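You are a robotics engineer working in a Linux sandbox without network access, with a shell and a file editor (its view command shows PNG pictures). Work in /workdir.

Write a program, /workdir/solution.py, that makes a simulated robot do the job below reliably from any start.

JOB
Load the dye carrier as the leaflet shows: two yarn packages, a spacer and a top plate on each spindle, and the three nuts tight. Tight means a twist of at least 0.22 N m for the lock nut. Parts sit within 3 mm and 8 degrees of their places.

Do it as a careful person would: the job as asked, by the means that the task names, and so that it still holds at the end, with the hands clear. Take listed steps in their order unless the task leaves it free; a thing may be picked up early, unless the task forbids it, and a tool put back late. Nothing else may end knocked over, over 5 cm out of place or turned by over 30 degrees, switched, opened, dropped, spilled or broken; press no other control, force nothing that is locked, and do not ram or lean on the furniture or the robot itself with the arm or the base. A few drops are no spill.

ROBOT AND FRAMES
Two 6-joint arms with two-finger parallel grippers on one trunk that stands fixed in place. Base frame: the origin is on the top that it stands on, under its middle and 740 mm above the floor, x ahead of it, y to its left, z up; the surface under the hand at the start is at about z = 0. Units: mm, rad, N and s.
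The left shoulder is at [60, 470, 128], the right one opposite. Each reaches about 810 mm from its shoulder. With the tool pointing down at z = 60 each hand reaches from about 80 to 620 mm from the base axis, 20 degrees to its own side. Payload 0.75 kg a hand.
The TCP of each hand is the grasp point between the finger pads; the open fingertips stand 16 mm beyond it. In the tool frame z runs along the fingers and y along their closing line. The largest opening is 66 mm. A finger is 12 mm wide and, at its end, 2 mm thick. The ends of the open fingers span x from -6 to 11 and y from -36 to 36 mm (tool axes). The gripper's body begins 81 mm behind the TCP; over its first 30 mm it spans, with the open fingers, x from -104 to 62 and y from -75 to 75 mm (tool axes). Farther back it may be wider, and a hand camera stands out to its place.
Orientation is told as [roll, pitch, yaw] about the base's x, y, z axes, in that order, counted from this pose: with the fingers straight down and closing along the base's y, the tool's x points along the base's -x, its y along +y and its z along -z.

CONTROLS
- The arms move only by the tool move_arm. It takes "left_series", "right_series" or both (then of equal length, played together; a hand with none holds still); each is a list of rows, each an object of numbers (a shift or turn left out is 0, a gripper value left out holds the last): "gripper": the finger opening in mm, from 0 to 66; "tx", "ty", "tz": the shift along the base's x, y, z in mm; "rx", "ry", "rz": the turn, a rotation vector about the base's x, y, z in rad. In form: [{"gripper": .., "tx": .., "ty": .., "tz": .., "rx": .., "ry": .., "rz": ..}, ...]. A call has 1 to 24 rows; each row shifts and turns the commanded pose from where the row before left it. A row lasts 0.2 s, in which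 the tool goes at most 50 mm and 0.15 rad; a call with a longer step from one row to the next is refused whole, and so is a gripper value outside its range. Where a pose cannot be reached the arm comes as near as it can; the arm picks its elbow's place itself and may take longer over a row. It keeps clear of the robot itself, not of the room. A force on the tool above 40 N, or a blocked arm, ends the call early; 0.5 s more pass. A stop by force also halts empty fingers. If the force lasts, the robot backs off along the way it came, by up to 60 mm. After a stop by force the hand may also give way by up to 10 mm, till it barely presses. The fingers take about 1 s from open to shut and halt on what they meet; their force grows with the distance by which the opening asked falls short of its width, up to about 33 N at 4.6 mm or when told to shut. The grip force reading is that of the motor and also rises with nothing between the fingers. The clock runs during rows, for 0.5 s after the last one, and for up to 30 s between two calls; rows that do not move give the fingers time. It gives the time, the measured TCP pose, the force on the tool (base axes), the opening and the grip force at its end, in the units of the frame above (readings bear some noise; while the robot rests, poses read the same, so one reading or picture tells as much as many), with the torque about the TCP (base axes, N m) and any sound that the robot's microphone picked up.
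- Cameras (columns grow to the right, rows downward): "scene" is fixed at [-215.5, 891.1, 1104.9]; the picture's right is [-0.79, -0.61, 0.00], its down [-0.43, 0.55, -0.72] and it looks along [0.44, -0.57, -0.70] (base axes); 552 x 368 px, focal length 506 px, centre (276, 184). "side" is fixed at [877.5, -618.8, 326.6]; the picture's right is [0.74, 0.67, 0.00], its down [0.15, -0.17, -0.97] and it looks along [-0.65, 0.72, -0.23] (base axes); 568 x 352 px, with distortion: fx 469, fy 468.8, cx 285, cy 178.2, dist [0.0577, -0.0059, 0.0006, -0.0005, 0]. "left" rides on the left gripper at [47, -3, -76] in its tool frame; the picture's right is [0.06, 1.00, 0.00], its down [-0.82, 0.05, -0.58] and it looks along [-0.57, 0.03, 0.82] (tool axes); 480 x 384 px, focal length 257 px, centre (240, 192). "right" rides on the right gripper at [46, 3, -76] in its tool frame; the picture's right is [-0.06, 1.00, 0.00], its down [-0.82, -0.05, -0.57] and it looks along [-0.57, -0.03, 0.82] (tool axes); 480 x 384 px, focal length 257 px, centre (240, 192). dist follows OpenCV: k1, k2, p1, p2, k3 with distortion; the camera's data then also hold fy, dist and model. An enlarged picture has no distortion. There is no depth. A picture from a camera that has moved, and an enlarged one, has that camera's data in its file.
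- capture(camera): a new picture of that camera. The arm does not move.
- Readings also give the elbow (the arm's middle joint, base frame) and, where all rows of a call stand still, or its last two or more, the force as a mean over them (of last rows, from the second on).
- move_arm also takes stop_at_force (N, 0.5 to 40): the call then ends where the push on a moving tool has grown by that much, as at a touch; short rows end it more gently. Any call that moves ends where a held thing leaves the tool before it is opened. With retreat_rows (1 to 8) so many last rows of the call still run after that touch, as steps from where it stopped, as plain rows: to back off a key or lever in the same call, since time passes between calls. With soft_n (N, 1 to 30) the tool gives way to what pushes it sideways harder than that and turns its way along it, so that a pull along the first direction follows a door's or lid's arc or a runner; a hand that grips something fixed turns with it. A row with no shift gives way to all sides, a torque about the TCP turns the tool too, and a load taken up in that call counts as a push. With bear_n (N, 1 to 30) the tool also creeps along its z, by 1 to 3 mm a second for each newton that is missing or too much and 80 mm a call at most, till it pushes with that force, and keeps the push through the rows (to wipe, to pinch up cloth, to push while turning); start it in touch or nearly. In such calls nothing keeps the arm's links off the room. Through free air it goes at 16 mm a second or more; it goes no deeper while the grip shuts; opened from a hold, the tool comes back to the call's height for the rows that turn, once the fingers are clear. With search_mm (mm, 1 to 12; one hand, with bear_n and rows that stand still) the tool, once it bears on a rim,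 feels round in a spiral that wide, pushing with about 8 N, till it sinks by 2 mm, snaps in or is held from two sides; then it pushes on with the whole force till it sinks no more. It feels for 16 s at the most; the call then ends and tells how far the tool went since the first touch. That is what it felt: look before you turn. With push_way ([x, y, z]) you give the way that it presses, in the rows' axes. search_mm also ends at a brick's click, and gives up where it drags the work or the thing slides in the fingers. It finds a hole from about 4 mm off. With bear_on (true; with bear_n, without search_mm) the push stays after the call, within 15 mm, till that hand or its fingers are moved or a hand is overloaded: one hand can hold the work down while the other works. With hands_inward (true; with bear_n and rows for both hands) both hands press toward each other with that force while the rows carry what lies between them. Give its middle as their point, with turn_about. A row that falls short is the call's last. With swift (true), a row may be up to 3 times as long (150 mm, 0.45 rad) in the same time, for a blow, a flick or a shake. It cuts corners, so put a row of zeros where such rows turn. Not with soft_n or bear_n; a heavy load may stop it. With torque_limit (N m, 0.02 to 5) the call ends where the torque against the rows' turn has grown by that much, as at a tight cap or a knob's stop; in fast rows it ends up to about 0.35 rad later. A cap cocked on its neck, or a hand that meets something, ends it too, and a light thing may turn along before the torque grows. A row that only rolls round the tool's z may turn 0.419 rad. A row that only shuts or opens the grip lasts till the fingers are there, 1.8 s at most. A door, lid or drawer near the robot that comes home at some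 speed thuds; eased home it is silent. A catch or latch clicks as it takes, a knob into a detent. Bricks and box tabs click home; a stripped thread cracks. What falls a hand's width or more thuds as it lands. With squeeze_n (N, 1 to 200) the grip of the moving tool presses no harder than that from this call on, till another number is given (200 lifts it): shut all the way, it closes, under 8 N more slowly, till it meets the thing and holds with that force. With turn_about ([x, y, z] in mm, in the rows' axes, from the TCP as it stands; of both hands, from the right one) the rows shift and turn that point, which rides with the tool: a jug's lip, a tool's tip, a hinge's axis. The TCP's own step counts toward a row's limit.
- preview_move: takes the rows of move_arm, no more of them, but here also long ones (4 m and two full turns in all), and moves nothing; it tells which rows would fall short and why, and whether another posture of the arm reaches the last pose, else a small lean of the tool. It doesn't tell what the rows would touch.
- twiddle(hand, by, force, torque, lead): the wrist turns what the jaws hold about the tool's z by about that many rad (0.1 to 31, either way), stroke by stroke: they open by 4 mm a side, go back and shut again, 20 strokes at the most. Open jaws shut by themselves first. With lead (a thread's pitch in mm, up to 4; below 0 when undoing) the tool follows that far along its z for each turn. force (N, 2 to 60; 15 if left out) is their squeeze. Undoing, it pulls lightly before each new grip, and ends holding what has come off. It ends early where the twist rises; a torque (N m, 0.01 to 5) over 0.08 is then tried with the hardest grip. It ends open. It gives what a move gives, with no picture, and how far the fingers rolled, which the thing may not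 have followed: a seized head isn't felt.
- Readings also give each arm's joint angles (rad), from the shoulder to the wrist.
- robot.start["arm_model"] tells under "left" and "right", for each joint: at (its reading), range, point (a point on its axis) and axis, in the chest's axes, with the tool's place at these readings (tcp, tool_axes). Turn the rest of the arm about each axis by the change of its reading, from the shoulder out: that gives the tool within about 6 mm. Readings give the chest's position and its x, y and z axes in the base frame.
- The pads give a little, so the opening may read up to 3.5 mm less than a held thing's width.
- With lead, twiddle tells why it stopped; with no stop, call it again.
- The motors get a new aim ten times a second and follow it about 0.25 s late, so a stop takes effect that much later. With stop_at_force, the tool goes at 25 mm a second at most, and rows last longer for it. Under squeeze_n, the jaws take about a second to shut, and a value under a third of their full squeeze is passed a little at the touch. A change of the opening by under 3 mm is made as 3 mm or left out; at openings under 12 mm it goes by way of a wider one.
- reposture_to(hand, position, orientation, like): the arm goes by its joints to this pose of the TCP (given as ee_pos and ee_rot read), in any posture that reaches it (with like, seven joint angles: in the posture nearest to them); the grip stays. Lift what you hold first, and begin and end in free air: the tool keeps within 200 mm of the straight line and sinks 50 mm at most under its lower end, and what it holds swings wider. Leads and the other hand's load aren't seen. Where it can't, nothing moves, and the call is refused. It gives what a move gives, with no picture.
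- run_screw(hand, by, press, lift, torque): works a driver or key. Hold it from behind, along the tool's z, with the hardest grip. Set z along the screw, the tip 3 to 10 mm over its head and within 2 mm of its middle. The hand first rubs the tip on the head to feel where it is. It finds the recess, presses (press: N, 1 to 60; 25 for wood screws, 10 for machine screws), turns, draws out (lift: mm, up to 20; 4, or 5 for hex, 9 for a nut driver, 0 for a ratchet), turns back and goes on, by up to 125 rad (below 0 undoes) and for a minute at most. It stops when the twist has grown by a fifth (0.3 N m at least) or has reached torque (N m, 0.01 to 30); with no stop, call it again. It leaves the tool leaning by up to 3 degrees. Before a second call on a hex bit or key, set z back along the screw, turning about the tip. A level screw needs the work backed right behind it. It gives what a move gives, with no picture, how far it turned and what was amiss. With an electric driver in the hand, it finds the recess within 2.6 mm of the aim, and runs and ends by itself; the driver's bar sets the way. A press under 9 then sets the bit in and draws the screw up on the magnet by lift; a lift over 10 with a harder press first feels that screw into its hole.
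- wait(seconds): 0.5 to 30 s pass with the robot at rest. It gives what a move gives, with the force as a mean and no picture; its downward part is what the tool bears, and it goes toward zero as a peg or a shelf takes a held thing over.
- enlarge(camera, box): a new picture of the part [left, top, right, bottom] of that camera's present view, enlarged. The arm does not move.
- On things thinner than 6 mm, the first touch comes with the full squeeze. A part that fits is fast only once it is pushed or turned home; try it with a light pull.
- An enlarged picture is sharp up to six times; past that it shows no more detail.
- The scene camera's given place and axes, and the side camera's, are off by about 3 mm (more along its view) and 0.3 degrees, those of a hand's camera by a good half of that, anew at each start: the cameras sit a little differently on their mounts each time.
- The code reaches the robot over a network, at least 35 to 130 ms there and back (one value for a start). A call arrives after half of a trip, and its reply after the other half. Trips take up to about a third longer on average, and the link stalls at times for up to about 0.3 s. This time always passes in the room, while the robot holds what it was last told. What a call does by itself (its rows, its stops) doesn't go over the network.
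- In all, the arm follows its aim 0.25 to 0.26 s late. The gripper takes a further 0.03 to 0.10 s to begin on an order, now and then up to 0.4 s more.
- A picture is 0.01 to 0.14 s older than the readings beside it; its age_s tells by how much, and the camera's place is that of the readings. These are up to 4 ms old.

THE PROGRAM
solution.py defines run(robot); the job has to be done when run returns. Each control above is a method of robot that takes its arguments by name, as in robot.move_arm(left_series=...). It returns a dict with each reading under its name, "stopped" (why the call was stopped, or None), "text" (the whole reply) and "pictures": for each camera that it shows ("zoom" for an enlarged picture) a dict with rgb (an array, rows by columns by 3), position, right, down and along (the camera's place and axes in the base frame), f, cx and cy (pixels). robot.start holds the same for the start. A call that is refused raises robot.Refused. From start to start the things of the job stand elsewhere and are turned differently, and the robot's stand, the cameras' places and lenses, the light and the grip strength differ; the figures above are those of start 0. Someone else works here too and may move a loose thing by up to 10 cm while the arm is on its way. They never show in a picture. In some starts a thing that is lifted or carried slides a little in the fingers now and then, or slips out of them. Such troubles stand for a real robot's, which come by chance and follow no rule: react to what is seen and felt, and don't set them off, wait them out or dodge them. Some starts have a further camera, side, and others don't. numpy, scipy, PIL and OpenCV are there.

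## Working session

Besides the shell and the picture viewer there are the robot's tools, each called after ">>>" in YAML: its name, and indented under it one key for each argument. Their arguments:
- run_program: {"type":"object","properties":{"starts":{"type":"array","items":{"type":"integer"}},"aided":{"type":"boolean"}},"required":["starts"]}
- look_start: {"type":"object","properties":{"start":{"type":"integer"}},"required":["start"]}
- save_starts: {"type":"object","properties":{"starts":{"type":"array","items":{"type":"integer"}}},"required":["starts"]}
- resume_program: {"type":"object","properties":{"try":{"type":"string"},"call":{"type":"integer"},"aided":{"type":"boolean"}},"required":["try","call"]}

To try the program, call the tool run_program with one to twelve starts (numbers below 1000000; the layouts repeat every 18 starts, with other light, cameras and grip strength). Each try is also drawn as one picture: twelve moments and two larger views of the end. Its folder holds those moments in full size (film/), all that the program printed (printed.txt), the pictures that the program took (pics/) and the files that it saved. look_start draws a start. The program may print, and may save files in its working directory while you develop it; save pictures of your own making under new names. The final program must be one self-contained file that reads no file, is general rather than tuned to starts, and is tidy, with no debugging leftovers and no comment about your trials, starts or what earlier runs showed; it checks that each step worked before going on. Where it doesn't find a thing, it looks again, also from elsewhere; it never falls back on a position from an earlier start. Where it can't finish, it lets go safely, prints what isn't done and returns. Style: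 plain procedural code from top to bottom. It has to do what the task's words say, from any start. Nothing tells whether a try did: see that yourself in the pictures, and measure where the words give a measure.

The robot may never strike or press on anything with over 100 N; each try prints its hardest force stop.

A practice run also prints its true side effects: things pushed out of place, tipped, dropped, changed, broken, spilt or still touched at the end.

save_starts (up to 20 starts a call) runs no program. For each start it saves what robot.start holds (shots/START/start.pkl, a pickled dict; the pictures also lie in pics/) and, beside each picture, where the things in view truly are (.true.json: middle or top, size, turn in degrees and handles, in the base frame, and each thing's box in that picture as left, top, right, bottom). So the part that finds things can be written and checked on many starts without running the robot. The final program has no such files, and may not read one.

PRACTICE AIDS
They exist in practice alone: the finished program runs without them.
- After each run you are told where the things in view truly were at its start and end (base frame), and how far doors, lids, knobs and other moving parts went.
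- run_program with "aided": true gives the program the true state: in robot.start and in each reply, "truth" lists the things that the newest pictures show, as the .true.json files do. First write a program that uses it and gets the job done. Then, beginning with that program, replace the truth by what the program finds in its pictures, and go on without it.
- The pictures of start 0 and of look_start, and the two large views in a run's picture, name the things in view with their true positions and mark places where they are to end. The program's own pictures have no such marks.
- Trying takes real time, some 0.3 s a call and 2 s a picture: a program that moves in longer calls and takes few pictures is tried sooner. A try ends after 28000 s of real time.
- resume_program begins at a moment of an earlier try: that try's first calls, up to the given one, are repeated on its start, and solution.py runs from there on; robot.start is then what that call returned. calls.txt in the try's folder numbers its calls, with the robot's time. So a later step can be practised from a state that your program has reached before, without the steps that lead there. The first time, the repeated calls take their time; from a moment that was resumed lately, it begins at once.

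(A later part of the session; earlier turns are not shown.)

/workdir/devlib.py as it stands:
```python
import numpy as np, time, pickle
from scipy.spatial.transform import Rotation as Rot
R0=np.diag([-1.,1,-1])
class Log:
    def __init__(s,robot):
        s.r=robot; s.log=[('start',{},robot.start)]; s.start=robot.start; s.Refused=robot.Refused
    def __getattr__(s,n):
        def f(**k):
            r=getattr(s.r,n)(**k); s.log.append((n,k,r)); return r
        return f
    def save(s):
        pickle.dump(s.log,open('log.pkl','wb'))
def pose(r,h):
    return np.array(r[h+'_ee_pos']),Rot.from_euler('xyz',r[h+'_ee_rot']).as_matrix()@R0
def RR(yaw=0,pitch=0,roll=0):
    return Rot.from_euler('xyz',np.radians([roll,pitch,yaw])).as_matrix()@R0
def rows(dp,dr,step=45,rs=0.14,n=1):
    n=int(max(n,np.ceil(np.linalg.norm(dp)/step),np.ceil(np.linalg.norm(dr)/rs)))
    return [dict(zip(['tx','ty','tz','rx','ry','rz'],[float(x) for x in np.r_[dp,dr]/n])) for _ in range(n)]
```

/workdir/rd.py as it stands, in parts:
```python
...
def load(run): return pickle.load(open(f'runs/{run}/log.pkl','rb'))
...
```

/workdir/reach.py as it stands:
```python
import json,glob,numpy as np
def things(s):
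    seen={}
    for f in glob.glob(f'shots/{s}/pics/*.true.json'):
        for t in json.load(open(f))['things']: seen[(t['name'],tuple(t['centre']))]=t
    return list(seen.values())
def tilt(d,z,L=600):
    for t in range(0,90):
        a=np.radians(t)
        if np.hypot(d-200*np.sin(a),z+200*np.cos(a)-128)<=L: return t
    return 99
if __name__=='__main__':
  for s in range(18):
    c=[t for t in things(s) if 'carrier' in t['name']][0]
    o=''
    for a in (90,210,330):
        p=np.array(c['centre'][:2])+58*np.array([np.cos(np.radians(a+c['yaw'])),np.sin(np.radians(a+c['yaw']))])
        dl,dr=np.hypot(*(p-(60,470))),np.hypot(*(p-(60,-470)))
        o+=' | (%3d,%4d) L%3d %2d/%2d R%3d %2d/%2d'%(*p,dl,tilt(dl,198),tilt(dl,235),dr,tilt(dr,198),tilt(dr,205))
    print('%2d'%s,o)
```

View /workdir/v/sc.png

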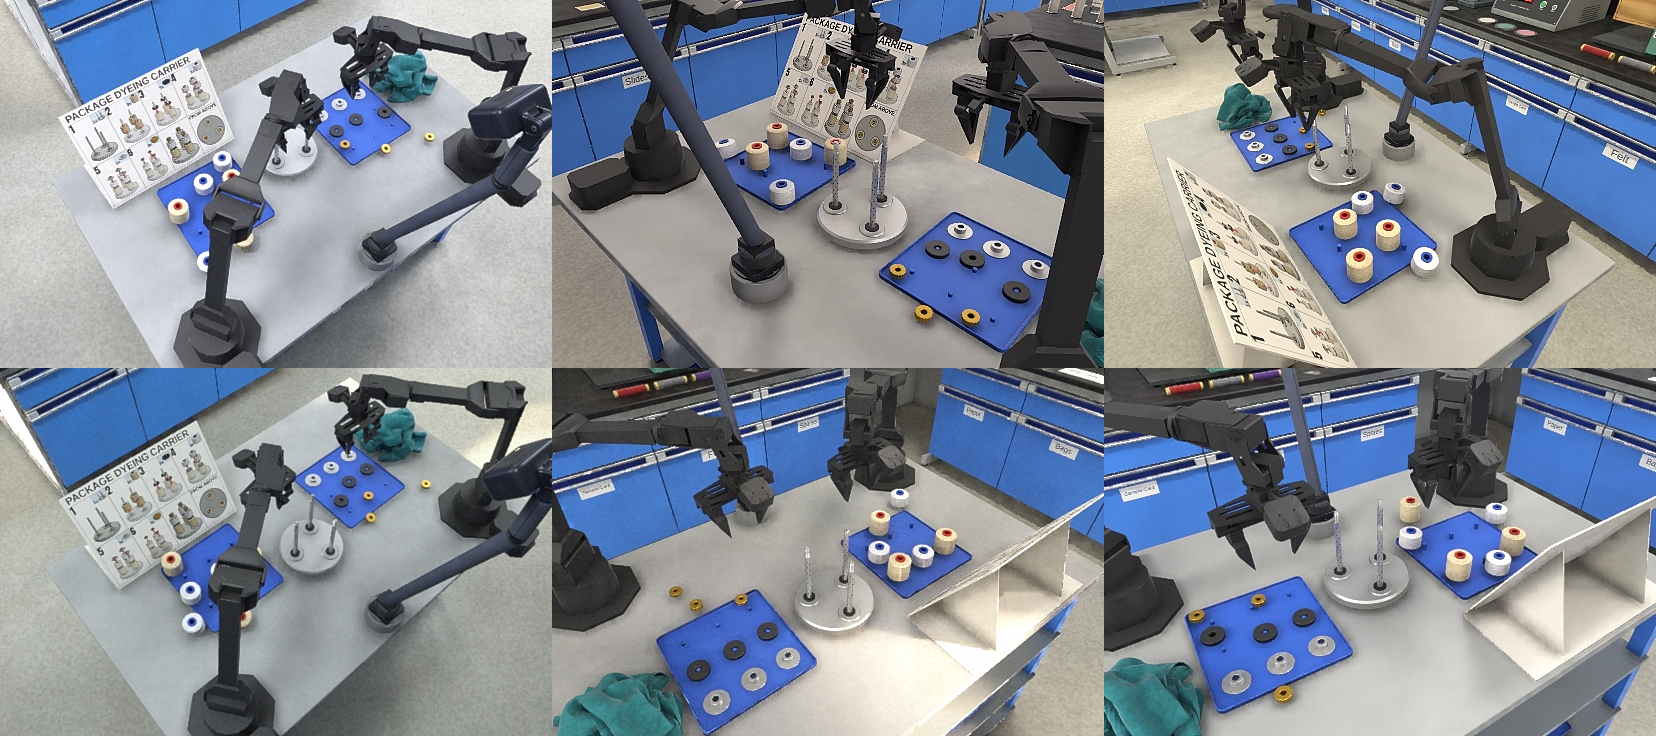

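```bash
mkdir -p /workdir/src; cd /workdir/src
cat > p0_head.py <<'E'
"""Load the dye carrier: cotton packages, spacers, polyester packages, top plates and lock nuts.

Lengths are in mm and angles in rad, in the base frame unless a name or comment says otherwise.
"""
import cv2
import numpy as np
from scipy.spatial.transform import Rotation

UP = np.array([0.0, 0.0, 1.0])
HANDS = ('left', 'right')

# The parts in the leaflet's order. A part's place is the middle of its top face.
ORDER = ('cotton', 'spacer', 'polyester', 'plate', 'nut')
HEIGHT = {'cotton': 60, 'spacer': 10, 'polyester': 44, 'plate': 14, 'nut': 15}
RADIUS = {'cotton': 27, 'spacer': 23, 'polyester': 27, 'plate': 25, 'nut': 15}
GRIP_WIDTH = {'cotton': 54, 'spacer': 46, 'polyester': 54, 'plate': 24, 'nut': 30}
OPENING = {'cotton': 66, 'spacer': 60, 'polyester': 66, 'plate': 40, 'nut': 44}
SEATED_TOP = {'washer': 31, 'cotton': 91, 'spacer': 101, 'polyester': 145, 'plate': 159, 'nut': 184}
TRAY_FLOOR = 5
SPINDLE_TIP = 180
SPINDLE_CIRCLE = 58
CARRIER_RADIUS = 94

ARM = {}
WORLD = {}


E
cat > p1_arm.py <<'E'
# ---------------------------------------------------------------- kinematics
# Joint vectors hold waist, shoulder, elbow, forearm roll, wrist pitch and wrist roll, with signs
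# chosen so that both arms share one model.

MOVING_JOINTS = [0, 1, 3, 4, 5, 6]
FINGERS_DOWN = np.diag([-1.0, 1.0, -1.0])
DEAD_BAND = np.array([3.0, 14.5, 9.0, 4.0, 4.0, 4.0]) * 1e-3


def norm(v):
    return float(np.linalg.norm(v))


def unit(v):
    return np.asarray(v, float) / norm(v)


def turn(vector):
    return cv2.Rodrigues(np.asarray(vector, float))[0]


def turn_vector(matrix):
    return Rotation.from_matrix(matrix).as_rotvec()


def turn_onto(a, b):
    """The smallest rotation that takes the unit vector a to the unit vector b."""
    cross = np.cross(a, b)
    if norm(cross) < 1e-9:
        return np.eye(3) if a @ b > 0 else np.diag([1.0, -1.0, -1.0])
    return turn(unit(cross) * np.arctan2(norm(cross), a @ b))


def about_y(a):
    c, s = np.cos(a), np.sin(a)
    return np.array([[c, 0, s], [0, 1, 0], [-s, 0, c]])


def about_z(a):
    c, s = np.cos(a), np.sin(a)
    return np.array([[c, -s, 0], [s, c, 0], [0, 0, 1]])


def wrapped(a):
    return (a + np.pi) % (2 * np.pi) - np.pi


def set_up_arm(start, hand):
    model = start['arm_model'][hand]
    points = np.array(model['point']) + start['chest position']
    side = np.sign(model['axis'][0][2])
    signs = np.array([side, 1, 1, side, 1, side])
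    upper = points[3] - points[1]
    ARM[hand] = arm = {
        'signs': signs,
        'limits': np.sort(np.array(model['range'])[MOVING_JOINTS] * signs[:, None], axis=1),
        'shoulder': points[1],
        'upper': norm(upper),
        'lean': np.arccos(unit(upper)[2]) - model['at'][1],
        'fore': norm(points[5] - points[3]),
        'hand': norm(np.array(model['tcp']) + start['chest position'] - points[5]),
        'offsets': np.zeros(6),
        'backlash': 0.0,
        'slack': 0.0,
        'side': np.zeros(6),
        'lag': np.c_[[0, 0.012, 0.003, 0, 0, 0], [0, 6e-5, 1e-5, 0, 0, 0], DEAD_BAND],
        'lag_doubt': np.array([np.diag([0.008, gain, 0.3 * band]) ** 2 for gain, band in
                               zip([0, 5e-5, 4e-5, 1e-4, 1e-4, 0], DEAD_BAND)]),
        'opening': start[hand + '_gripper_width'],
        'held': None,
    }
    arm['joints'] = np.array(start[hand + '_joint angles'])[MOVING_JOINTS] * signs
    arm['command'] = arm['joints'].copy()


def forward(hand, q):
    """TCP, tool axes, elbow and wrist for the joint vector q."""
    arm = ARM[hand]
    waist = about_z(q[0])
    elbow = arm['shoulder'] + arm['upper'] * (waist @ about_y(q[1] + arm['lean']))[:, 2]
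    fore = waist @ about_y(q[1] + q[2])
    wrist = elbow + arm['fore'] * fore[:, 2]
    axes = fore @ about_z(q[3]) @ about_y(q[4]) @ about_z(q[5])
    return wrist + arm['hand'] * axes[:, 2], axes, elbow, wrist


def inverse(hand, tcp, axes, near=None):
    """The elbow-up joint vector for a tool pose, or None where the arm is too short."""
    arm = ARM[hand]
    reach = tcp - arm['hand'] * axes[:, 2] - arm['shoulder']
    a, b, d = arm['upper'], arm['fore'], norm(reach)
    if not abs(a - b) + 1 < d < a + b:
        return None
    waist = np.arctan2(reach[1], reach[0])
    upper = np.arctan2(norm(reach[:2]), reach[2]) - np.arccos((a * a + d * d - b * b) / (2 * a * d))
    fore = upper + np.arccos((d * d - a * a - b * b) / (2 * a * b))
    m = (about_z(waist) @ about_y(fore)).T @ axes
    q = np.array([waist, upper - arm['lean'], fore - upper + arm['lean'], np.arctan2(m[1, 2], m[0, 2]),
                  np.arccos(np.clip(m[2, 2], -1, 1)), np.arctan2(m[2, 1], -m[2, 0])])
    return q if near is None else near + wrapped(q - near)


def correction(hand):
    """What has to be added to the joint readings to give the true joint angles."""
    arm = ARM[hand]
    return arm['offsets'] - [arm['backlash'] * arm['slack'], 0, 0, 0, 0, 0]


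def true_joints(hand):
    return ARM[hand]['joints'] + correction(hand)


def tool_pose(hand):
    return forward(hand, true_joints(hand))[:2]


def limit_margin(hand, q):
    """How far the true joint vector q stays from the joints' stops."""
    reading = q - ARM[hand]['offsets']
    limits = ARM[hand]['limits']
    return min((reading - limits[:, 0]).min(), (limits[:, 1] - reading).min())


def elbow_bend(hand, q):
    return q[2] - ARM[hand]['lean'] - max(ARM[hand]['offsets'][2], 0)


# ---------------------------------------------------------------- motion
# The soft joints rest off their command by a sag, which grows with the lever of the arm's weight,
# and by a friction band. Both are learned from every move and added to the next command.

def lag_terms(hand, q, side):
    tcp, axes, elbow, wrist = forward(hand, q)
    outward = about_z(q[0])[:, 0]
    weight = wrist + 80 * axes[:, 2]
    fall = np.cross(weight - wrist, -UP)
    pitch_axis = axes @ about_z(-q[5])[:, 1]
    levers = [0, ((weight + elbow) / 2 - ARM[hand]['shoulder']) @ outward * 1.4 - 300,
              (weight - elbow) @ outward - 280, fall @ unit(wrist - elbow), fall @ pitch_axis, 0]
    return np.c_[np.ones(6), levers, -side]


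def command_for(hand, q, side):
    arm = ARM[hand]
    aim = q - (lag_terms(hand, q, side) * arm['lag']).sum(axis=1)
    return np.clip(aim, arm['limits'][:, 0] + 0.004, arm['limits'][:, 1] - 0.004)


def learn_lag(hand, before, goal):
    arm = ARM[hand]
    terms = lag_terms(hand, arm['joints'], arm['side'])
    for j, travel in enumerate(goal - before):
        doubt = arm['lag_doubt'][j]
        doubt += np.diag([0.0007 + 0.004 * min(abs(travel), 1), 0, 0.0002]) ** 2
        if travel * arm['side'][j] > 0.002:
            gain = doubt @ terms[j] / (terms[j] @ doubt @ terms[j] + 0.002 ** 2)
            surprise = arm['joints'][j] - arm['command'][j] - terms[j] @ arm['lag'][j]
            arm['lag'][j] += gain * np.clip(surprise, -0.025, 0.025)
            doubt -= np.outer(gain, terms[j] @ doubt)


def take_readings(reply):
    for hand, arm in ARM.items():
        q = np.array(reply[hand + '_joint angles'])[MOVING_JOINTS] * arm['signs']
        arm['slack'] = np.clip(arm['slack'] + (q[0] - arm['joints'][0]) / max(arm['backlash'], 1e-3), -1, 1)
        arm['joints'] = q
        arm['opening'] = reply[hand + '_gripper_width']
        arm['torque'] = np.array(reply[hand + '_ft_torque'])
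        arm['force'] = np.array(reply[hand + '_ft_force'])
    return reply


def reading_for(hand, q):
    """The joint readings at which the arm will truly stand at q, coming from where it is."""
    arm = ARM[hand]
    travel = q[0] - true_joints(hand)[0]
    slack = np.sign(travel) if abs(travel) > 0.001 else arm['slack']
    return q - arm['offsets'] + [arm['backlash'] * slack, 0, 0, 0, 0, 0]


def swing(robot, hand, q):
    """Go by the joints to the true joint vector q. This also sets the commanded pose anew."""
    arm = ARM[hand]
    before, goal = arm['joints'], reading_for(hand, q)
    side = np.where(np.abs(goal - before) > 0.002, np.sign(goal - before), 0)
    command = command_for(hand, goal, side)
    tcp, axes = forward(hand, command)[:2]
    reply = take_readings(robot.reposture_to(
        hand=hand, position=tcp.tolist(),
        orientation=Rotation.from_matrix(axes @ FINGERS_DOWN).as_euler('xyz').tolist(),
        like=np.insert(command * arm['signs'], 2, 0).tolist()))
    finish_move(hand, reply, before, goal, command, side, True)
    return reply


def finish_move(hand, reply, before, goal, command, side, free):
    arm = ARM[hand]
    if reply['stopped'] or 'out of reach' in reply['text']:
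        arm['side'] = side * 0
        arm['command'] = command_for(hand, arm['joints'], arm['side'])
    else:
        arm['command'], arm['side'] = command, side
        if free:
            learn_lag(hand, before, goal)


def rows_between(a, b):
    shift, spin = b[0] - a[0], turn_vector(b[1] @ a[1].T)
    count = int(max(norm(shift) / 49, norm(spin) / 0.147)) + 1
    return [dict(zip(('tx', 'ty', 'tz', 'rx', 'ry', 'rz'), (np.r_[shift, spin] / count).tolist()))
            for _ in range(count)]


def glide(robot, hand, tcp, axes=None, step=30, free=True, **options):
    """Move the tool along a straight line, `step` mm a row. `free` says that it touches nothing."""
    arm = ARM[hand]
    origin, start_axes = tool_pose(hand)
    spin = np.zeros(3) if axes is None else turn_vector(axes @ start_axes.T)
    count = int(min(max(norm(tcp - origin) / step, norm(spin) / 0.11), 16)) + 1
    shares = np.arange(1, count + 1) / count
    if count > 1:
        shares = np.insert(shares, -1, 1 - 0.3 / count)
    before = goal = arm['joints']
    command, side, q, rows = arm['command'], arm['side'], true_joints(hand), []
    for share in shares:
        q = inverse(hand, origin + share * (tcp - origin), turn(share * spin) @ start_axes, q)
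        if q is None:
            break
        reading = reading_for(hand, q)
        side = np.where(np.abs(reading - goal) > 0.0015 / count, np.sign(reading - goal), side)
        aim = command_for(hand, reading, side)
        rows += rows_between(forward(hand, command), forward(hand, aim))
        goal, command = reading, aim
    reply = take_readings(robot.move_arm(**{hand + '_series': (rows + [{}])[:24]}, **options))
    finish_move(hand, reply, before, goal, command, side, free)
    return reply


def set_fingers(robot, hand, opening, **options):
    take_readings(robot.move_arm(**{hand + '_series': [{'gripper': opening}]}, **options))
    return ARM[hand]['opening']


E
cat > p2_plan.py <<'E'
# ---------------------------------------------------------------- clearance and choice of poses

def box_points(x, y, z):
    """Points on the faces of a box, at most 12 mm apart."""
    grid = np.stack(np.meshgrid(*[np.linspace(a, b, int(abs(b - a) / 12) + 2) for a, b in (x, y, z)]), -1)
    inside = np.zeros(grid.shape[:3], bool)
    inside[1:-1, 1:-1, 1:-1] = True
    return grid[~inside]


HAND_BODY = np.vstack([
    box_points((-25, 25), (-76, 76), (-98, -72)),
    box_points((-28, 28), (-32, 32), (-235, -98)),
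    box_points((-105, -55), (-25, 25), (-145, -83)),
    box_points((-55, 62), (-22, 22), (-111, -81)),
    box_points((25, 62), (-18, 18), (-95, -62)),
])


def finger_points(opening):
    points = []
    for z in np.linspace(16, -62, 9):
        share = min((16 - z) / 61, 1)
        for x in np.linspace(-6 - 18 * share, 6 + 24 * share, 5):
            for y in opening / 2 + np.linspace(0, 2 + 30 * share, 3):
                points += [(x, y, z), (x, -y, z)]
    return np.array(points)


def obstacles(without=None):
    """Everything the hand has to keep off, as upright cylinders (x, y, radius, top)."""
    found = [(0, 0, 60, 900)] + [(*arm['shoulder'][:2], radius, top)
                                 for arm in ARM.values() for radius, top in ((105, 20), (70, 170))]
    for part in WORLD['loose']:
        if part is not without:
            half = HEIGHT[part['kind']] / 2
            middle, lean = part['top'] - half * part['axis'], norm(part['axis'][:2])
            radius = RADIUS[part['kind']]
            found.append((*middle[:2], radius + half * lean, middle[2] + half * abs(part['axis'][2]) + radius * lean))
    if WORLD['spindles'] is not None:
        found.append((*WORLD['spindles'].mean(axis=0), CARRIER_RADIUS, SEATED_TOP['washer']))
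        for place, stack in zip(WORLD['spindles'], WORLD['stacks']):
            found.append((*place, 7, SPINDLE_TIP))
            found += [(*place, RADIUS[kind], SEATED_TOP[kind]) for kind in stack[-3:]]
    return np.array(found, float)


def gap(points, cylinders):
    sideways = np.hypot(points[:, :1] - cylinders[:, 0], points[:, 1:2] - cylinders[:, 1]) - cylinders[:, 2]
    return np.maximum(sideways, points[:, 2:] - cylinders[:, 3]).min()


def clearance(hand, q, cylinders, fingers):
    """The least gap between the hand and its surroundings; a tray's rim counts as being everywhere."""
    tcp, axes, elbow, wrist = forward(hand, q)
    body, tips = HAND_BODY @ axes.T + tcp, fingers @ axes.T + tcp
    forearm = np.linspace(wrist, elbow, 12)
    return min(gap(body, cylinders), gap(tips, cylinders) + 2, gap(forearm, cylinders) - 35, body[:, 2].min() - 14)


def grip_axes(heading, tilt, axis=UP):
    """Tool axes leaning by `tilt` from a part's axis, with the camera on the upper side, over the bore."""
    return turn_onto(UP, axis) @ about_z(heading) @ about_y(np.pi - tilt) @ about_z(np.pi)


def top_in_tool(kind, tilt):
    """Where the top of a part lies in the tool frame when it is gripped with this tilt."""
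    if kind in ('cotton', 'polyester'):
        along, depth = max(47 / np.tan(tilt) - 76, -6), 12
    else:
        along, depth = 11, {'spacer': 0.5, 'plate': 0.5, 'nut': 3}[kind]
    return np.array([0, 0, along]) + depth * grip_axes(0, tilt).T @ UP


def posture_cost(hand, q):
    """Zero for an easy posture, rising near full stretch, a straight wrist or a joint's stop."""
    if q is None or limit_margin(hand, q) < 0.05 or elbow_bend(hand, q) < 0.25 or q[4] < 0.2 or abs(q[3]) > 2:
        return np.inf
    return (40 * max(0.65 - elbow_bend(hand, q), 0) + 25 * max(0.6 - q[4], 0)
            + 60 * max(0.15 - limit_margin(hand, q), 0))


def joints_holding(hand, top, axes, top_tool):
    return inverse(hand, top - axes @ top_tool, axes)


def plan_release(hand, kind, index, tilt, top_tool):
    """The best heading to bring a part down on a spindle: (cost, heading, height of its top at release)."""
    place = WORLD['spindles'][index]
    outward = np.arctan2(*(place - ARM[hand]['shoulder'][:2])[::-1])
    cylinders, fingers = obstacles(), finger_points(OPENING[kind])
    own = np.hypot(*(cylinders[:, :2] - place).T) < 1
    cylinders = cylinders[~own | (cylinders[:, 2] < 10)]
    hover = SPINDLE_TIP + 14 + HEIGHT[kind]
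    best = (np.inf, None, None)
    for swerve in np.radians([10, 14, 20, 28, 36, 44, 52, 60]):
        for heading in (outward + swerve, outward - swerve):
            axes = grip_axes(heading, tilt)
            cost = posture_cost(hand, joints_holding(hand, np.r_[place, hover], axes, top_tool)) + 4 * swerve
            for height in np.arange(SEATED_TOP[kind], hover - 22, 5):
                if cost + 0.25 * (height - SEATED_TOP[kind]) >= best[0]:
                    break
                q = joints_holding(hand, np.r_[place, height], axes, top_tool)
                if posture_cost(hand, q) < np.inf and clearance(hand, q, cylinders, fingers) > 7:
                    best = (cost + 0.25 * (height - SEATED_TOP[kind]), heading, height)
    return best


def plan_grasp(hand, part, tilt, wrist_roll, shun=()):
    """The best heading to grip a part from: (cost, heading)."""
    kind = part['kind']
    cylinders, fingers, top_tool = obstacles(part), finger_points(OPENING[kind]), top_in_tool(kind, tilt)
    best = (np.inf, None)
    for heading in np.radians(np.arange(0, 360, 7.5)):
        axes = grip_axes(heading, tilt, part['axis'])
        q = joints_holding(hand, part['top'], axes, top_tool)
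        above = joints_holding(hand, part['top'] + 70 * UP, axes, top_tool)
        cost = max(posture_cost(hand, q), posture_cost(hand, above))
        if cost == np.inf or abs(q[5] - above[5]) > 1:
            continue
        cost += 1.2 * abs(q[5] - wrist_roll) + 2 * abs(q[3])
        cost += 0.3 * max(forward(hand, q)[3][0] - max(part['top'][0], 380), 0)
        cost += sum(25 * np.cos(heading - other) ** 8 for other in shun)
        if cost < best[0]:
            room = clearance(hand, q, cylinders, fingers)
            cost += 2 * max(12 - room, 0) if room > 3 else np.inf
            best = min(best, (cost, heading), key=lambda choice: choice[0])
    return best


def plan_transfer(part, index, shun=()):
    """The cheapest way to take a part to a spindle: (cost, hand, tilt, heading of the grip)."""
    kind, best = part['kind'], (np.inf, None, None, None)
    for hand in HANDS:
        for tilt in np.radians([30, 33, 36, 39, 42]):
            top_tool = top_in_tool(kind, tilt)
            cost, heading, height = plan_release(hand, kind, index, tilt, top_tool)
            cost += 0.5 * (np.degrees(tilt) - 30)
            if cost < best[0]:
                q = joints_holding(hand, np.r_[WORLD['spindles'][index], height], grip_axes(heading, tilt), top_tool)
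                extra, grasp = plan_grasp(hand, part, tilt, q[5], shun)
                if cost + extra < best[0]:
                    best = (cost + extra, hand, tilt, grasp)
    return best


def path_clearance(hand, a, b):
    """The least gap on the joints' straight way from a to b, the two ends left out."""
    arm = ARM[hand]
    cylinders, points = obstacles(), finger_points(arm['opening'])
    if arm['held']:
        kind, top, axis = (arm['held'][key] for key in ('kind', 'top', 'axis'))
        rim = np.vstack([circle(top - depth * axis, axis, share * RADIUS[kind], 16)
                         for depth in (0, HEIGHT[kind] / 2, HEIGHT[kind]) for share in (0.3, 0.65, 1)])
        points = np.vstack([points, rim])
    count = int(np.abs(b - a).max() / 0.06) + 3
    return min(clearance(hand, q, cylinders, points) for q in np.linspace(a, b, count)[1:-1])


def circle(centre, axis, radius, count):
    angles = np.arange(count) * 2 * np.pi / count
    return centre + radius * np.c_[np.cos(angles), np.sin(angles), 0 * angles] @ turn_onto(UP, axis).T


def raised(hand, q, height):
    """The pose q with its TCP at least that high, drawn toward the shoulder if the arm is too short."""
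    tcp, axes = forward(hand, q)[:2]
    inward = unit(np.r_[ARM[hand]['shoulder'][:2] - tcp[:2], 0])
    for back in range(0, 200, 10):
        high = inverse(hand, np.r_[tcp[:2], max(tcp[2], height)] + back * inward, axes, q)
        if high is not None and elbow_bend(hand, high) > 0.3:
            limits = ARM[hand]['limits'] + ARM[hand]['offsets'][:, None]
            return np.clip(high, limits[:, 0] + 0.04, limits[:, 1] - 0.04)
    return q


def travel(robot, hand, goal):
    """Go to the true joint vector `goal`, over raised way points where the direct way is not clear."""
    start = true_joints(hand)
    routes = [[goal]]
    for height in (150, 230, 270, 310):
        first, last = raised(hand, start, height), raised(hand, goal, height)
        routes += [[first, goal], [last, goal], [first, last, goal]]
    routes.sort(key=len)
    best = (-np.inf, None)
    for route in routes:
        room = min(path_clearance(hand, a, b) for a, b in zip([start] + route, route))
        if room > best[0]:
            best = (room, route)
        if room > 12:
            break
    for q in best[1]:
        reply = swing(robot, hand, q)
        if reply['stopped']:
            return False
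    return True


E
cat > x_aided.py <<'E'
np.set_printoptions(suppress=True,linewidth=200,precision=1)
CAL6={'left':[0.91,-1.8,2.15,1.42,-4.28,-1.91],'right':[0.62,-0.13,0.43,-0.96,-0.87,1.69]}
NAMES={'cotton':'cotton','spacer':'spacer','polyester':'polyester','plate':'top plate','nut':'nut'}
def truths(robot,name): return [t for t in robot.log[-1][2]['truth'] if name in t['name']]
def near(robot,name,p): return min(truths(robot,name),key=lambda t:norm(np.array(t['centre'])-p))
def carrier(robot):
    c=truths(robot,'carrier')[0]
    WORLD['spindles']=np.array([c['centre'][:2]+58*about_z(np.radians(a+c['yaw']))[:2,0] for a in (90,210,330)]);return c['centre'],c['yaw'],c['tilt']
def err(hand,tcp): return tool_pose(hand)[0]-tcp
def transfer(robot,kind,index,off=(0,0),zoom=True):
    parts=[p for p in WORLD['loose'] if p['kind']==kind]
    t0=time.process_time()
    plans=[plan_transfer(p,index) for p in parts];i=int(np.argmin([p[0] for p in plans]));part=parts[i];cost,hand,tilt,heading=plans[i]
    print(kind,index,'plan',cost,hand,np.degrees([tilt,heading]),part['top'],'cpu %.1f'%(time.process_time()-t0))
    axes=grip_axes(heading,tilt);tt=top_in_tool(kind,tilt);tcp=part['top']-axes@tt
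    if abs(ARM[hand]['opening']-OPENING[kind])>3: set_fingers(robot,hand,OPENING[kind])
    travel(robot,hand,inverse(hand,tcp+70*UP,axes));print(' above',err(hand,tcp+70*UP));robot.capture(camera=hand)
    glide(robot,hand,tcp+28*UP,axes);print(' pre',err(hand,tcp+28*UP));robot.capture(camera=hand)
    glide(robot,hand,tcp,axes,step=10);print(' at',err(hand,tcp))
    if norm(err(hand,tcp))>1.5: glide(robot,hand,tcp,axes);print(' at',err(hand,tcp))
    w=set_fingers(robot,hand,0);WORLD['loose'].remove(part) if 0 else WORLD['loose'].pop([id(p) for p in WORLD['loose']].index(id(part)))
    ARM[hand]['held']=dict(kind=kind,top=tt,axis=axes.T@UP)
    r=glide(robot,hand,tcp+70*UP,axes);print(' width',w,ARM[hand]['opening'],err(hand,tcp+70*UP),r['stopped']);robot.capture(camera=hand)
    cost,heading,low=plan_release(hand,kind,index,tilt,tt);axes=grip_axes(heading,tilt)
    goal=np.r_[WORLD['spindles'][index]+off,SPINDLE_TIP+14+HEIGHT[kind]]
    q=joints_holding(hand,goal,axes,tt);print(' release plan',cost,np.degrees(heading),low,q)
    travel(robot,hand,q);print(' hover',err(hand,goal-axes@tt))
    goal[2]-=6
    for it in range(4):
        robot.capture(camera=hand)
        t=near(robot,NAMES[kind],goal);e=np.array(t['centre'])+[0,0,HEIGHT[kind]/2]-goal;print('  e',e,t['tilt'])
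        if norm(e[:2])<1.1 and abs(e[2])<3 and it: break
        glide(robot,hand,tool_pose(hand)[0]-e,axes)
    if zoom: robot.enlarge(camera=hand,box=[180,115,300,211])
    p=tool_pose(hand)[0];z=goal[2]+e[2]
    for dz in sorted({min(22,z-low),z-low}):
        r=glide(robot,hand,p-dz*UP,axes,step=6 if dz<23 else 12,free=False);t=near(robot,NAMES[kind],goal-dz*UP)
        print(' down',dz,err(hand,p-dz*UP),t['centre'],t['tilt'],ARM[hand]['force'],r['stopped'],carrier(robot))
    robot.capture(camera=hand)
    set_fingers(robot,hand,OPENING[kind]);print(' open',[l for l in robot.log[-1][2]['text'].split('\n') if not l.startswith(('left_','right_','chest','t:'))])
    ARM[hand]['held']=None;WORLD['stacks'][index].append(kind)
    glide(robot,hand,np.r_[p[:2],max(212,tool_pose(hand)[0][2]+15)],axes);robot.capture(camera=hand)
    t=near(robot,NAMES[kind],np.r_[goal[:2],SEATED_TOP[kind]-HEIGHT[kind]/2]);print(' END',t['centre'],t['tilt'],carrier(robot),robot.log[-2][2]['t'])
    print(' lag',(ARM[hand]['lag']*[1e3,1e5,1e3]).T.round(1).tolist())
    return hand
def park(robot,hand):
    s=ARM[hand]['shoulder'];travel(robot,hand,inverse(hand,np.array([290,s[1]*.7,250]),grip_axes(-np.sign(s[1])*1.0,.5)))
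def run(robot):
    robot=Log(robot)
    try:
        for h in HANDS: set_up_arm(robot.start,h);ARM[h]['offsets']=np.radians(CAL6[h])*ARM[h]['signs']
        WORLD['loose']=[dict(kind=k,top=np.array(t['centre'])+[0,0,HEIGHT[k]/2],axis=UP) for k in ORDER for t in truths(robot,NAMES[k])]
        WORLD['stacks']=[[],[],[]];carrier(robot)
        park(robot,'right')
        for kind in ORDER:
            for i in range(3): h=transfer(robot,kind,i,off=[(0,0),(2,0),(0,3)][i])
            park(robot,h)
    finally: robot.save()
E
cd ..; cat > build.sh <<'E'
#!/bin/bash
# usage: build.sh files...   (dev builds add the logging wrapper)
cd /workdir/src; cat "$@" > ../solution.py
E
chmod +x build.sh; head -11 devlib.py | grep -v "^R0\|Rot" > src/x_log.py; cat src/x_log.py; ./build.sh p0_head.py p1_arm.py p2_plan.py x_log.py x_aided.py
python3 - <<'E'
import solution as s,pickle,numpy as np,time
st=pickle.load(open('shots/6/start.pkl','rb'))
for h in s.HANDS:
    s.set_up_arm(st,h);p,R,e,w=s.forward(h,s.ARM[h]['joints']);print(p,st[h+'_ee_pos'],s.Rotation.from_matrix(R@s.FINGERS_DOWN).as_euler('xyz')*1000,st[h+'_ee_rot'],e,st[h+'_elbow'],(s.inverse(h,p,R)-s.ARM[h]['joints'])*1000,s.ARM[h]['lean'],s.ARM[h]['hand'])
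print(s.grip_axes(0,.5))
from reach import things
for k in range(18):
    T=things(k)
    class RB: log=[(0,0,{'truth':T})]
    s.WORLD['loose']=[dict(kind=kk,top=np.array(t['centre'])+[0,0,s.HEIGHT[kk]/2],axis=s.UP) for kk in s.ORDER for t in s.truths(RB,s.NAMES[kk])]
    s.WORLD['stacks']=[[],[],[]];s.carrier(RB);o='';t0=time.time()
    for kind in s.ORDER:
        for i in range(3):
            parts=[p for p in s.WORLD['loose'] if p['kind']==kind]
            pl=[s.plan_transfer(p,i) for p in parts];j=int(np.argmin([p[0] for p in pl]));c,h,t,hd=pl[j]
            low=s.plan_release(h,kind,i,t,s.top_in_tool(kind,t))[2]-s.SEATED_TOP[kind] if h else -1
            o+=' %s%s%2.0f/%2.0f/%2d'%(kind[:2],(h or '-')[0].upper(),np.degrees(t or 0),c,low)
            s.WORLD['loose']=[p for p in s.WORLD['loose'] if p is not parts[j]];s.WORLD['stacks'][i].append(kind)
    print(k,o,'%.0fs'%(time.time()-t0))
E
```

```text
import numpy as np, time, pickle
class Log:
    def __init__(s,robot):
        s.r=robot; s.log=[('start',{},robot.start)]; s.start=robot.start; s.Refused=robot.Refused
    def __getattr__(s,n):
        def f(**k):
            r=getattr(s.r,n)(**k); s.log.append((n,k,r)); return r
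        return f
    def save(s):Traceback (most recent call last):
  File "<stdin>", line 1, in <module>
  File "/workdir/solution.py", line 478
    np.set_printoptions(suppress=True,linewidth=200,precision=1)
IndentationError: expected an indented block after function definition on line 477
```

```bash
cd /workdir; echo "        pickle.dump(s.log,open('log.pkl','wb'))" >> src/x_log.py; ./build.sh p0_head.py p1_arm.py p2_plan.py x_log.py x_aided.py
cat > t_plan.py <<'E'
import solution as s,pickle,numpy as np,time
st=pickle.load(open('shots/6/start.pkl','rb'))
for h in s.HANDS:
    s.set_up_arm(st,h);p,R,e,w=s.forward(h,s.ARM[h]['joints']);print(p,st[h+'_ee_pos'],s.Rotation.from_matrix(R@s.FINGERS_DOWN).as_euler('xyz')*1000,st[h+'_ee_rot'],e,st[h+'_elbow'],(s.inverse(h,p,R)-s.ARM[h]['joints'])*1000,s.ARM[h]['lean'],s.ARM[h]['hand'])
print(s.grip_axes(0,.5))
from reach import things
NAMES={'cotton':'cotton','spacer':'spacer','polyester':'polyester','plate':'top plate','nut':'nut'}
for k in range(18):
    T=things(k);c=[t for t in T if 'carrier' in t['name']][0]
    s.WORLD['loose']=[dict(kind=kk,top=np.array(t['centre'])+[0,0,s.HEIGHT[kk]/2],axis=s.UP) for kk in s.ORDER for t in T if NAMES[kk] in t['name']]
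    s.WORLD['stacks']=[[],[],[]];o='';t0=time.time()
    s.WORLD['spindles']=np.array([c['centre'][:2]+58*s.about_z(np.radians(a+c['yaw']))[:2,0] for a in (90,210,330)])
    for kind in s.ORDER:
        for i in range(3):
            parts=[p for p in s.WORLD['loose'] if p['kind']==kind]
            pl=[s.plan_transfer(p,i) for p in parts];j=int(np.argmin([p[0] for p in pl]));c,h,t,hd=pl[j]
            low=s.plan_release(h,kind,i,t,s.top_in_tool(kind,t))[2]-s.SEATED_TOP[kind] if h else -1
            o+=' %s%s%2.0f/%2.0f/%2d'%(kind[:2],(h or '-')[0].upper(),np.degrees(t or 0),c,low)
            s.WORLD['loose']=[p for p in s.WORLD['loose'] if p is not parts[j]];s.WORLD['stacks'][i].append(kind)
    print(k,o,'%.0fs'%(time.time()-t0),flush=True)
E
timeout 550 python3 t_plan.py
```

```text
[319.2 155.  275.2] [319.2, 154.8, 275.3] [9.3 5.1 0.5] [0.009, 0.005, 0.0] [134.3 379.5 410.4] [133.9, 379.0, 411.1] [ 0.  0. -0. -0.  0.  0.] 0.196021825828095 199.71114140177556
[278.6 -78.  268.8] [279.0, -78.5, 269.5] [-11.6   8.7   2.5] [-0.012, 0.007, 0.0] [ 139.5 -327.6  386.5] [139.8, -328.0, 386.8] [ 0. -0.  0. -0.  0.  0.] 0.19572757924673206 199.71887742524495
[[ 0.9  0.   0.5]
 [ 0.  -1.   0. ]
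 [ 0.5  0.  -0.9]]
0  coL30/14/40 coL30/14/40 coL30/14/40 spR30/ 8/10 spR36/ 9/ 5 spR30/ 7/10 poL30/ 4/ 0 poL30/ 4/ 0 poL30/ 4/ 0 plR33/ 5/ 0 plR30/ 4/ 0 plR30/ 4/ 0 nuL30/ 1/ 0 nuR30/ 4/ 0 nuR30/ 4/ 0 35s
1  coL30/13/40 coL30/14/40 coL30/14/40 spR30/ 7/10 spR30/ 9/10 spR30/ 7/10 poL30/ 4/ 0 poL30/ 4/ 0 poL30/ 4/ 0 plR30/ 3/ 0 plR33/ 5/ 0 plR30/ 4/ 0 nuL30/ 1/ 0 nuR33/ 6/ 0 nuR30/ 4/ 0 33s
2  coL30/13/40 coL30/13/40 coL30/14/40 spR33/ 9/15 spR36/13/25 spR30/ 6/10 poL30/ 4/ 0 poL30/ 4/ 0 poL30/ 4/ 0 plR33/ 5/ 0 plR36/ 8/ 0 plR30/ 4/ 0 nuL30/ 1/ 0 nuR36/ 7/ 0 nuR30/ 4/ 0 34s
3  coL30/13/40 coL30/13/40 coL30/14/40 spR30/ 9/20 spR30/ 9/15 spR30/ 7/10 poL30/ 4/ 0 poL30/ 4/ 0 poL30/ 4/ 0 plR30/ 5/ 0 plR33/ 5/ 0 plR30/ 4/ 0 nuL30/ 2/ 0 nuR33/ 6/ 0 nuR30/ 4/ 0 29s
4  coL30/13/40 coL30/14/40 coL33/22/50 spR30/ 7/10 spR30/ 7/10 spR30/ 7/10 poR30/ 2/ 0 poL30/ 4/ 0 poL33/ 6/ 0 plR30/ 4/ 0 plR30/ 4/ 0 plR30/ 4/ 0 nuL30/ 1/ 0 nuR30/ 4/ 0 nuR30/ 4/ 0 20s
5  coL39/24/50 coL30/13/40 coL33/19/50 spR30/10/20 spR30/ 8/15 spR30/ 7/10 poL39/ 9/ 0 poL30/ 3/ 0 poL30/ 5/ 0 plR30/ 3/ 0 plR33/ 5/ 0 plR30/ 4/ 0 nuR30/ 4/ 0 nuR33/ 6/ 0 nuR30/ 4/ 0 15s
6  coL30/13/40 coL30/13/40 coL30/14/40 spL30/ 5/10 spR30/ 6/10 spR30/ 8/10 poL30/ 4/ 0 poL30/ 4/ 0 poL30/ 5/ 0 plL30/13/ 0 plR30/ 3/ 0 plR30/ 4/ 0 nuL30/ 2/ 0 nuR30/ 4/ 0 nuR30/ 4/ 0 12s
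7  coL42/29/60 coL30/17/40 coL30/13/40 spR30/ 6/10 spR30/ 7/10 spR30/ 7/10 poR30/ 8/ 0 poL30/ 3/ 0 poL30/ 4/ 0 plR30/ 3/ 0 plR30/ 4/ 0 plR30/ 4/ 0 nuR30/ 4/ 0 nuR30/ 4/ 0 nuR30/ 4/ 0 15s
8  coL30/14/40 coL30/14/40 coL30/14/40 spR30/ 7/10 spR30/ 7/10 spR30/ 9/10 poL30/ 4/ 0 poL30/ 4/ 0 poL30/ 4/ 0 plR30/ 4/ 0 plR30/ 4/ 0 plR30/ 4/ 0 nuR30/ 4/ 0 nuR30/ 4/ 0 nuR30/ 4/ 0 21s
9  coL33/21/50 coL30/13/40 coL36/20/50 spR33/10/15 spR30/ 7/10 spR30/ 7/10 poL33/ 6/ 0 poL30/ 3/ 0 poL36/ 7/ 0 plR33/ 6/ 0 plR30/ 4/ 0 plR30/ 4/ 0 nuL36/ 4/ 0 nuR30/ 4/ 0 nuR30/ 4/ 0 16s
10  coL30/13/40 coL30/14/40 coL30/14/40 spR30/ 9/20 spR30/ 8/15 spR30/ 7/10 poL30/ 4/ 0 poL30/ 4/ 0 poL30/ 4/ 0 plR30/ 3/ 0 plR30/ 4/ 0 plR30/ 4/ 0 nuR30/ 4/ 0 nuR30/ 4/ 0 nuR30/ 4/ 0 15s
11  coL30/13/40 coL30/13/40 coL30/14/40 spR30/ 9/20 spR30/ 9/10 spR30/ 7/10 poL30/ 4/ 0 poL30/ 4/ 0 poL30/ 4/ 0 plR30/ 3/ 0 plR33/ 5/ 0 plR30/ 4/ 0 nuL36/ 4/ 0 nuR33/ 6/ 0 nuR30/ 4/ 0 17s
12  coL30/13/40 coL30/14/40 coL30/14/40 spR30/ 7/10 spR30/ 7/10 spR30/ 7/10 poL30/ 4/ 0 poL30/ 4/ 0 poL30/ 4/ 0 plR30/ 4/ 0 plR30/ 4/ 0 plR30/ 4/ 0 nuR30/ 4/ 0 nuR30/ 4/ 0 nuR30/ 4/ 0 18s
13  coL30/13/40 coL30/14/40 coL30/15/40 spL36/15/ 5 spR36/17/35 spR30/ 7/10 poL30/ 4/ 0 poL30/ 4/ 0 poL30/ 4/ 0 plR36/10/ 0 plR36/ 9/ 0 plR30/ 4/ 0 nuL30/ 1/ 0 nuL33/ 3/ 0 nuR30/ 4/ 0 15s
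14  coL30/13/40 coL30/13/40 coL30/14/40 spR30/ 8/15 spR30/ 6/10 spR30/ 7/10 poL30/ 4/ 0 poL30/ 4/ 0 poL30/ 4/ 0 plR30/ 3/ 0 plR30/ 3/ 0 plR30/ 4/ 0 nuR30/ 4/ 0 nuR30/ 4/ 0 nuR30/ 4/ 0 13s
15  coL42/27/60 coL30/13/40 coL39/21/50 spR30/ 8/10 spR36/ 9/ 5 spR30/ 6/10 poL39/11/ 0 poL30/ 3/ 0 poL36/11/10 plR33/ 5/ 0 plR30/ 3/ 0 plR30/ 4/ 0 nuR33/ 6/ 0 nuR30/ 4/ 0 nuR30/ 4/ 0 13s
16  coL30/14/40 coL30/14/40 coL30/14/40 spR30/ 6/10 spR30/ 7/10 spR30/ 7/10 poL30/ 4/ 0 poL30/ 4/ 0 poL30/ 4/ 0 plR30/ 4/ 0 plR30/ 4/ 0 plR30/ 4/ 0 nuR30/ 4/ 0 nuR30/ 4/ 0 nuR30/ 4/ 0 16s
17  coL30/13/40 coL30/14/40 coL30/15/40 spR30/ 7/15 spR30/ 8/15 spR30/10/10 poL30/ 4/ 0 poL30/ 4/ 0 poL30/ 4/ 0 plR30/ 3/ 0 plR30/ 3/ 0 plR30/ 4/ 0 nuR30/ 4/ 0 nuR30/ 4/ 0 nuR30/ 4/ 0 15s
```

>>> run_program:
  starts: [6]
  aided: true

```text
start 6: the program ran to its end; ended at 373 s after 349 calls; force stops 1, the hardest at 48 N; side effects: none; picture: runs/009_start6/film.png
truly, at the start (base frame, mm): dye carrier middle [319.0, 83.0, 90.0], turned -3.0 degrees; cotton package middle [401.0, 420.0, 35.0], turned -93.0 degrees; spacer middle [335.0, -80.0, 10.0], turned -90.0 degrees; polyester package middle [281.0, 427.0, 27.0], turned -93.0 degrees; top plate middle [417.0, -80.0, 12.0], turned -90.0 degrees; cotton package middle [241.0, 344.0, 35.0], turned 142.0 degrees; spacer middle [335.0, -160.0, 10.0], turned -90.0 degrees; polyester package middle [221.0, 246.0, 29.0], turned -99.0 degrees; top plate middle [417.0, -160.0, 12.0], turned -90.0 degrees; cotton package middle [425.0, 259.0, 35.0], turned -3.0 degrees; spacer middle [335.0, -240.0, 10.0], turned -90.0 degrees; polyester package middle [304.0, 236.0, 28.0], turned 96.0 degrees; top plate middle [417.0, -240.0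, 12.0], turned -90.0 degrees; lock nut middle [253.0, -80.0, 13.0], turned -90.0 degrees; lock nut middle [280.0, -231.0, 13.0], turned 13.0 degrees; lock nut middle [204.0, -355.0, 8.0], turned 55.0 degrees
truly, at the end (base frame, mm): dye carrier middle [319.0, 82.0, 90.0], turned -1.0 degrees; cotton package middle [369.0, 52.0, 62.0], turned -161.0 degrees; spacer middle [320.0, 140.0, 97.0], turned -118.0 degrees; polyester package middle [319.0, 140.0, 124.0], turned -156.0 degrees; top plate middle [267.0, 54.0, 153.0], turned -90.0 degrees; cotton package middle [269.0, 54.0, 62.0], turned 110.0 degrees; spacer middle [268.0, 53.0, 97.0], turned -101.0 degrees; polyester package middle [268.0, 54.0, 124.0], turned -132.0 degrees; top plate middle [320.0, 140.0, 153.0], turned -103.0 degrees; cotton package middle [320.0, 140.0, 62.0], turned -51.0 degrees; spacer middle [368.0, 52.0, 97.0], turned -135.0 degrees; polyester package middle [368.0, 51.0, 124.0], turned 70.0 degrees; top plate middle [369.0, 52.0, 153.0], turned -99.0 degrees; lock nut middle [320.0, 140.0, 176.0], turned -95.0 degrees; lock nut middle [333.0, 86.0, 32.0], turned -13.0 degrees; lock nut middle [413.0, 191.0, 8.0], turned -153.0 degrees
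o far: 1, the hardest at 48 N']
 END [369.0, 52.0, 153.0] 0 ([319.0, 82.0, 90.0], -1.0, 0) 298.7
 lag [[0.6, 3.9, 17.5, 1.7, -11.3, -4.6], [0.0, 5.9, 3.6, 4.1, 4.3, 0.0], [3.0, 20.0, 8.2, 2.7, 3.8, 2.7]]
nut 0 plan 2.4802530940916907 left [ 30.  322.5] [253.  -80.   20.5] cpu 1.0
 above [-0.3 -0.5  0.6]
 pre [ 1.2  0.1 -0.6]
 at [0.8 0.6 0.1]
 width 28.4 28.4 [-1.4  1.6 -6.7] None
 release plan 0.6981317007977318 -41.75489875837908 184 [-1.  -0.1  1.8  0.1  0.9  2.9]
 hover [ 0.8 -1.  -0.9]
  e [-2.   3.   9.5] 0
  e [-0.   1.  -0.5] 0
 down 18.5 [-0.  -0.2 -0.3] [320.0, 140.0, 176.0] 0 [-2.8  2.5 11.2] None ([319.0, 82.0, 90.0], -1.0, 0)
 open ["left joints allow a turn about the tool's z of: [0.175, -5.76]", 'stops so far: 1, the hardest at 48 N']
 END [320.0, 140.0, 176.0] 0 ([319.0, 82.0, 90.0], -1.0, 0) 322.9
 lag [[-0.5, 16.8, 1.9, -0.3, 2.5, 2.4], [0.0, 5.5, 5.6, 1.8, 4.3, 0.0], [3.4, 16.7, 7.7, 3.0, 3.8, 4.4]]
nut 1 plan 4.158960232795176 right [ 30. 225.] [ 280.  -231.    20.5] cpu 0.7
 above [-0.8 -1.6 -1.8]
 pre [-0.9 -0.5 -0.7]
 at [-0.9 -0.5 -0.3]
 width 28.6 28.6 [ 0.3 -0.4  2.2] None
 release plan 0.6981317007977318 78.30996440182692 184 [1.1 0.4 1.2 0.1 1.1 2.9]
 hover [-0.4 -0.1 -0.5]
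  e [-0.3 -0.9  5.5] 1
  e [ 0.7 -0.9 -0.5] 1
  e [ 0.7 -0.9 -0.5] 1
  e [-0.3 -0.9 -0.5] 1
 down 18.5 [ 0.6  2.1 10.8] [272.0, 55.0, 188.0] 0 [ 0.6  1.3 13.1] None ([319.0, 82.0, 90.0], -1.0, 0)
 open ["right joints allow a turn about the tool's z of: [0.175, -5.934]", 'heard: thud', 'stops so far: 1, the hardest at 48 N']
 END [320.0, 140.0, 176.0] 0 ([319.0, 82.0, 90.0], -1.0, 0) 346.2
 lag [[0.1, 16.2, 6.0, 0.7, 1.6, 0.1], [0.0, 5.8, 3.0, 3.2, 1.1, 0.0], [3.5, 19.3, 9.2, 2.4, 3.8, 2.8]]
nut 2 plan 4.183737106993814 right [ 30.  217.5] [ 204.  -355.    15.5] cpu 0.4
 above [-0.4 -0.7 -1.7]
 pre [-0.8  0.1 -1.6]
 at [ 0.4  0.1 -0.6]
 width 28.6 28.6 [0.7 1.1 1.1] None
 release plan 0.6981317007977318 69.39754575127931 184 [1.  0.6 0.9 0.1 1.2 2.9]
 hover [-2.7  0.2  3.1]
  e [-1.7 -0.1  9.5] 0
  e [ 1.3 -0.1  1.5] 1
  e [-1.7  0.9 -1.5] 1
  e [-0.7  0.9  0.5] 1
 down 19.5 [ 0.3 -0.9 15.3] [369.0, 55.0, 188.0] 1 [4.5 6.6 7.7] None ([319.0, 82.0, 90.0], -1.0, 0)
 open ["right joints allow a turn about the tool's z of: [0.175, -5.934]", 'heard: thud', 'stops so far: 1, the hardest at 48 N']
 END [320.0, 140.0, 176.0] 0 ([319.0, 82.0, 90.0], -1.0, 0) 370.6
 lag [[0.6, 11.3, 10.2, 0.2, -2.2, 1.5], [0.0, 5.7, 2.8, 3.3, 1.4, 0.0], [2.9, 18.7, 9.5, 0.8, 3.5, 2.5]]
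```

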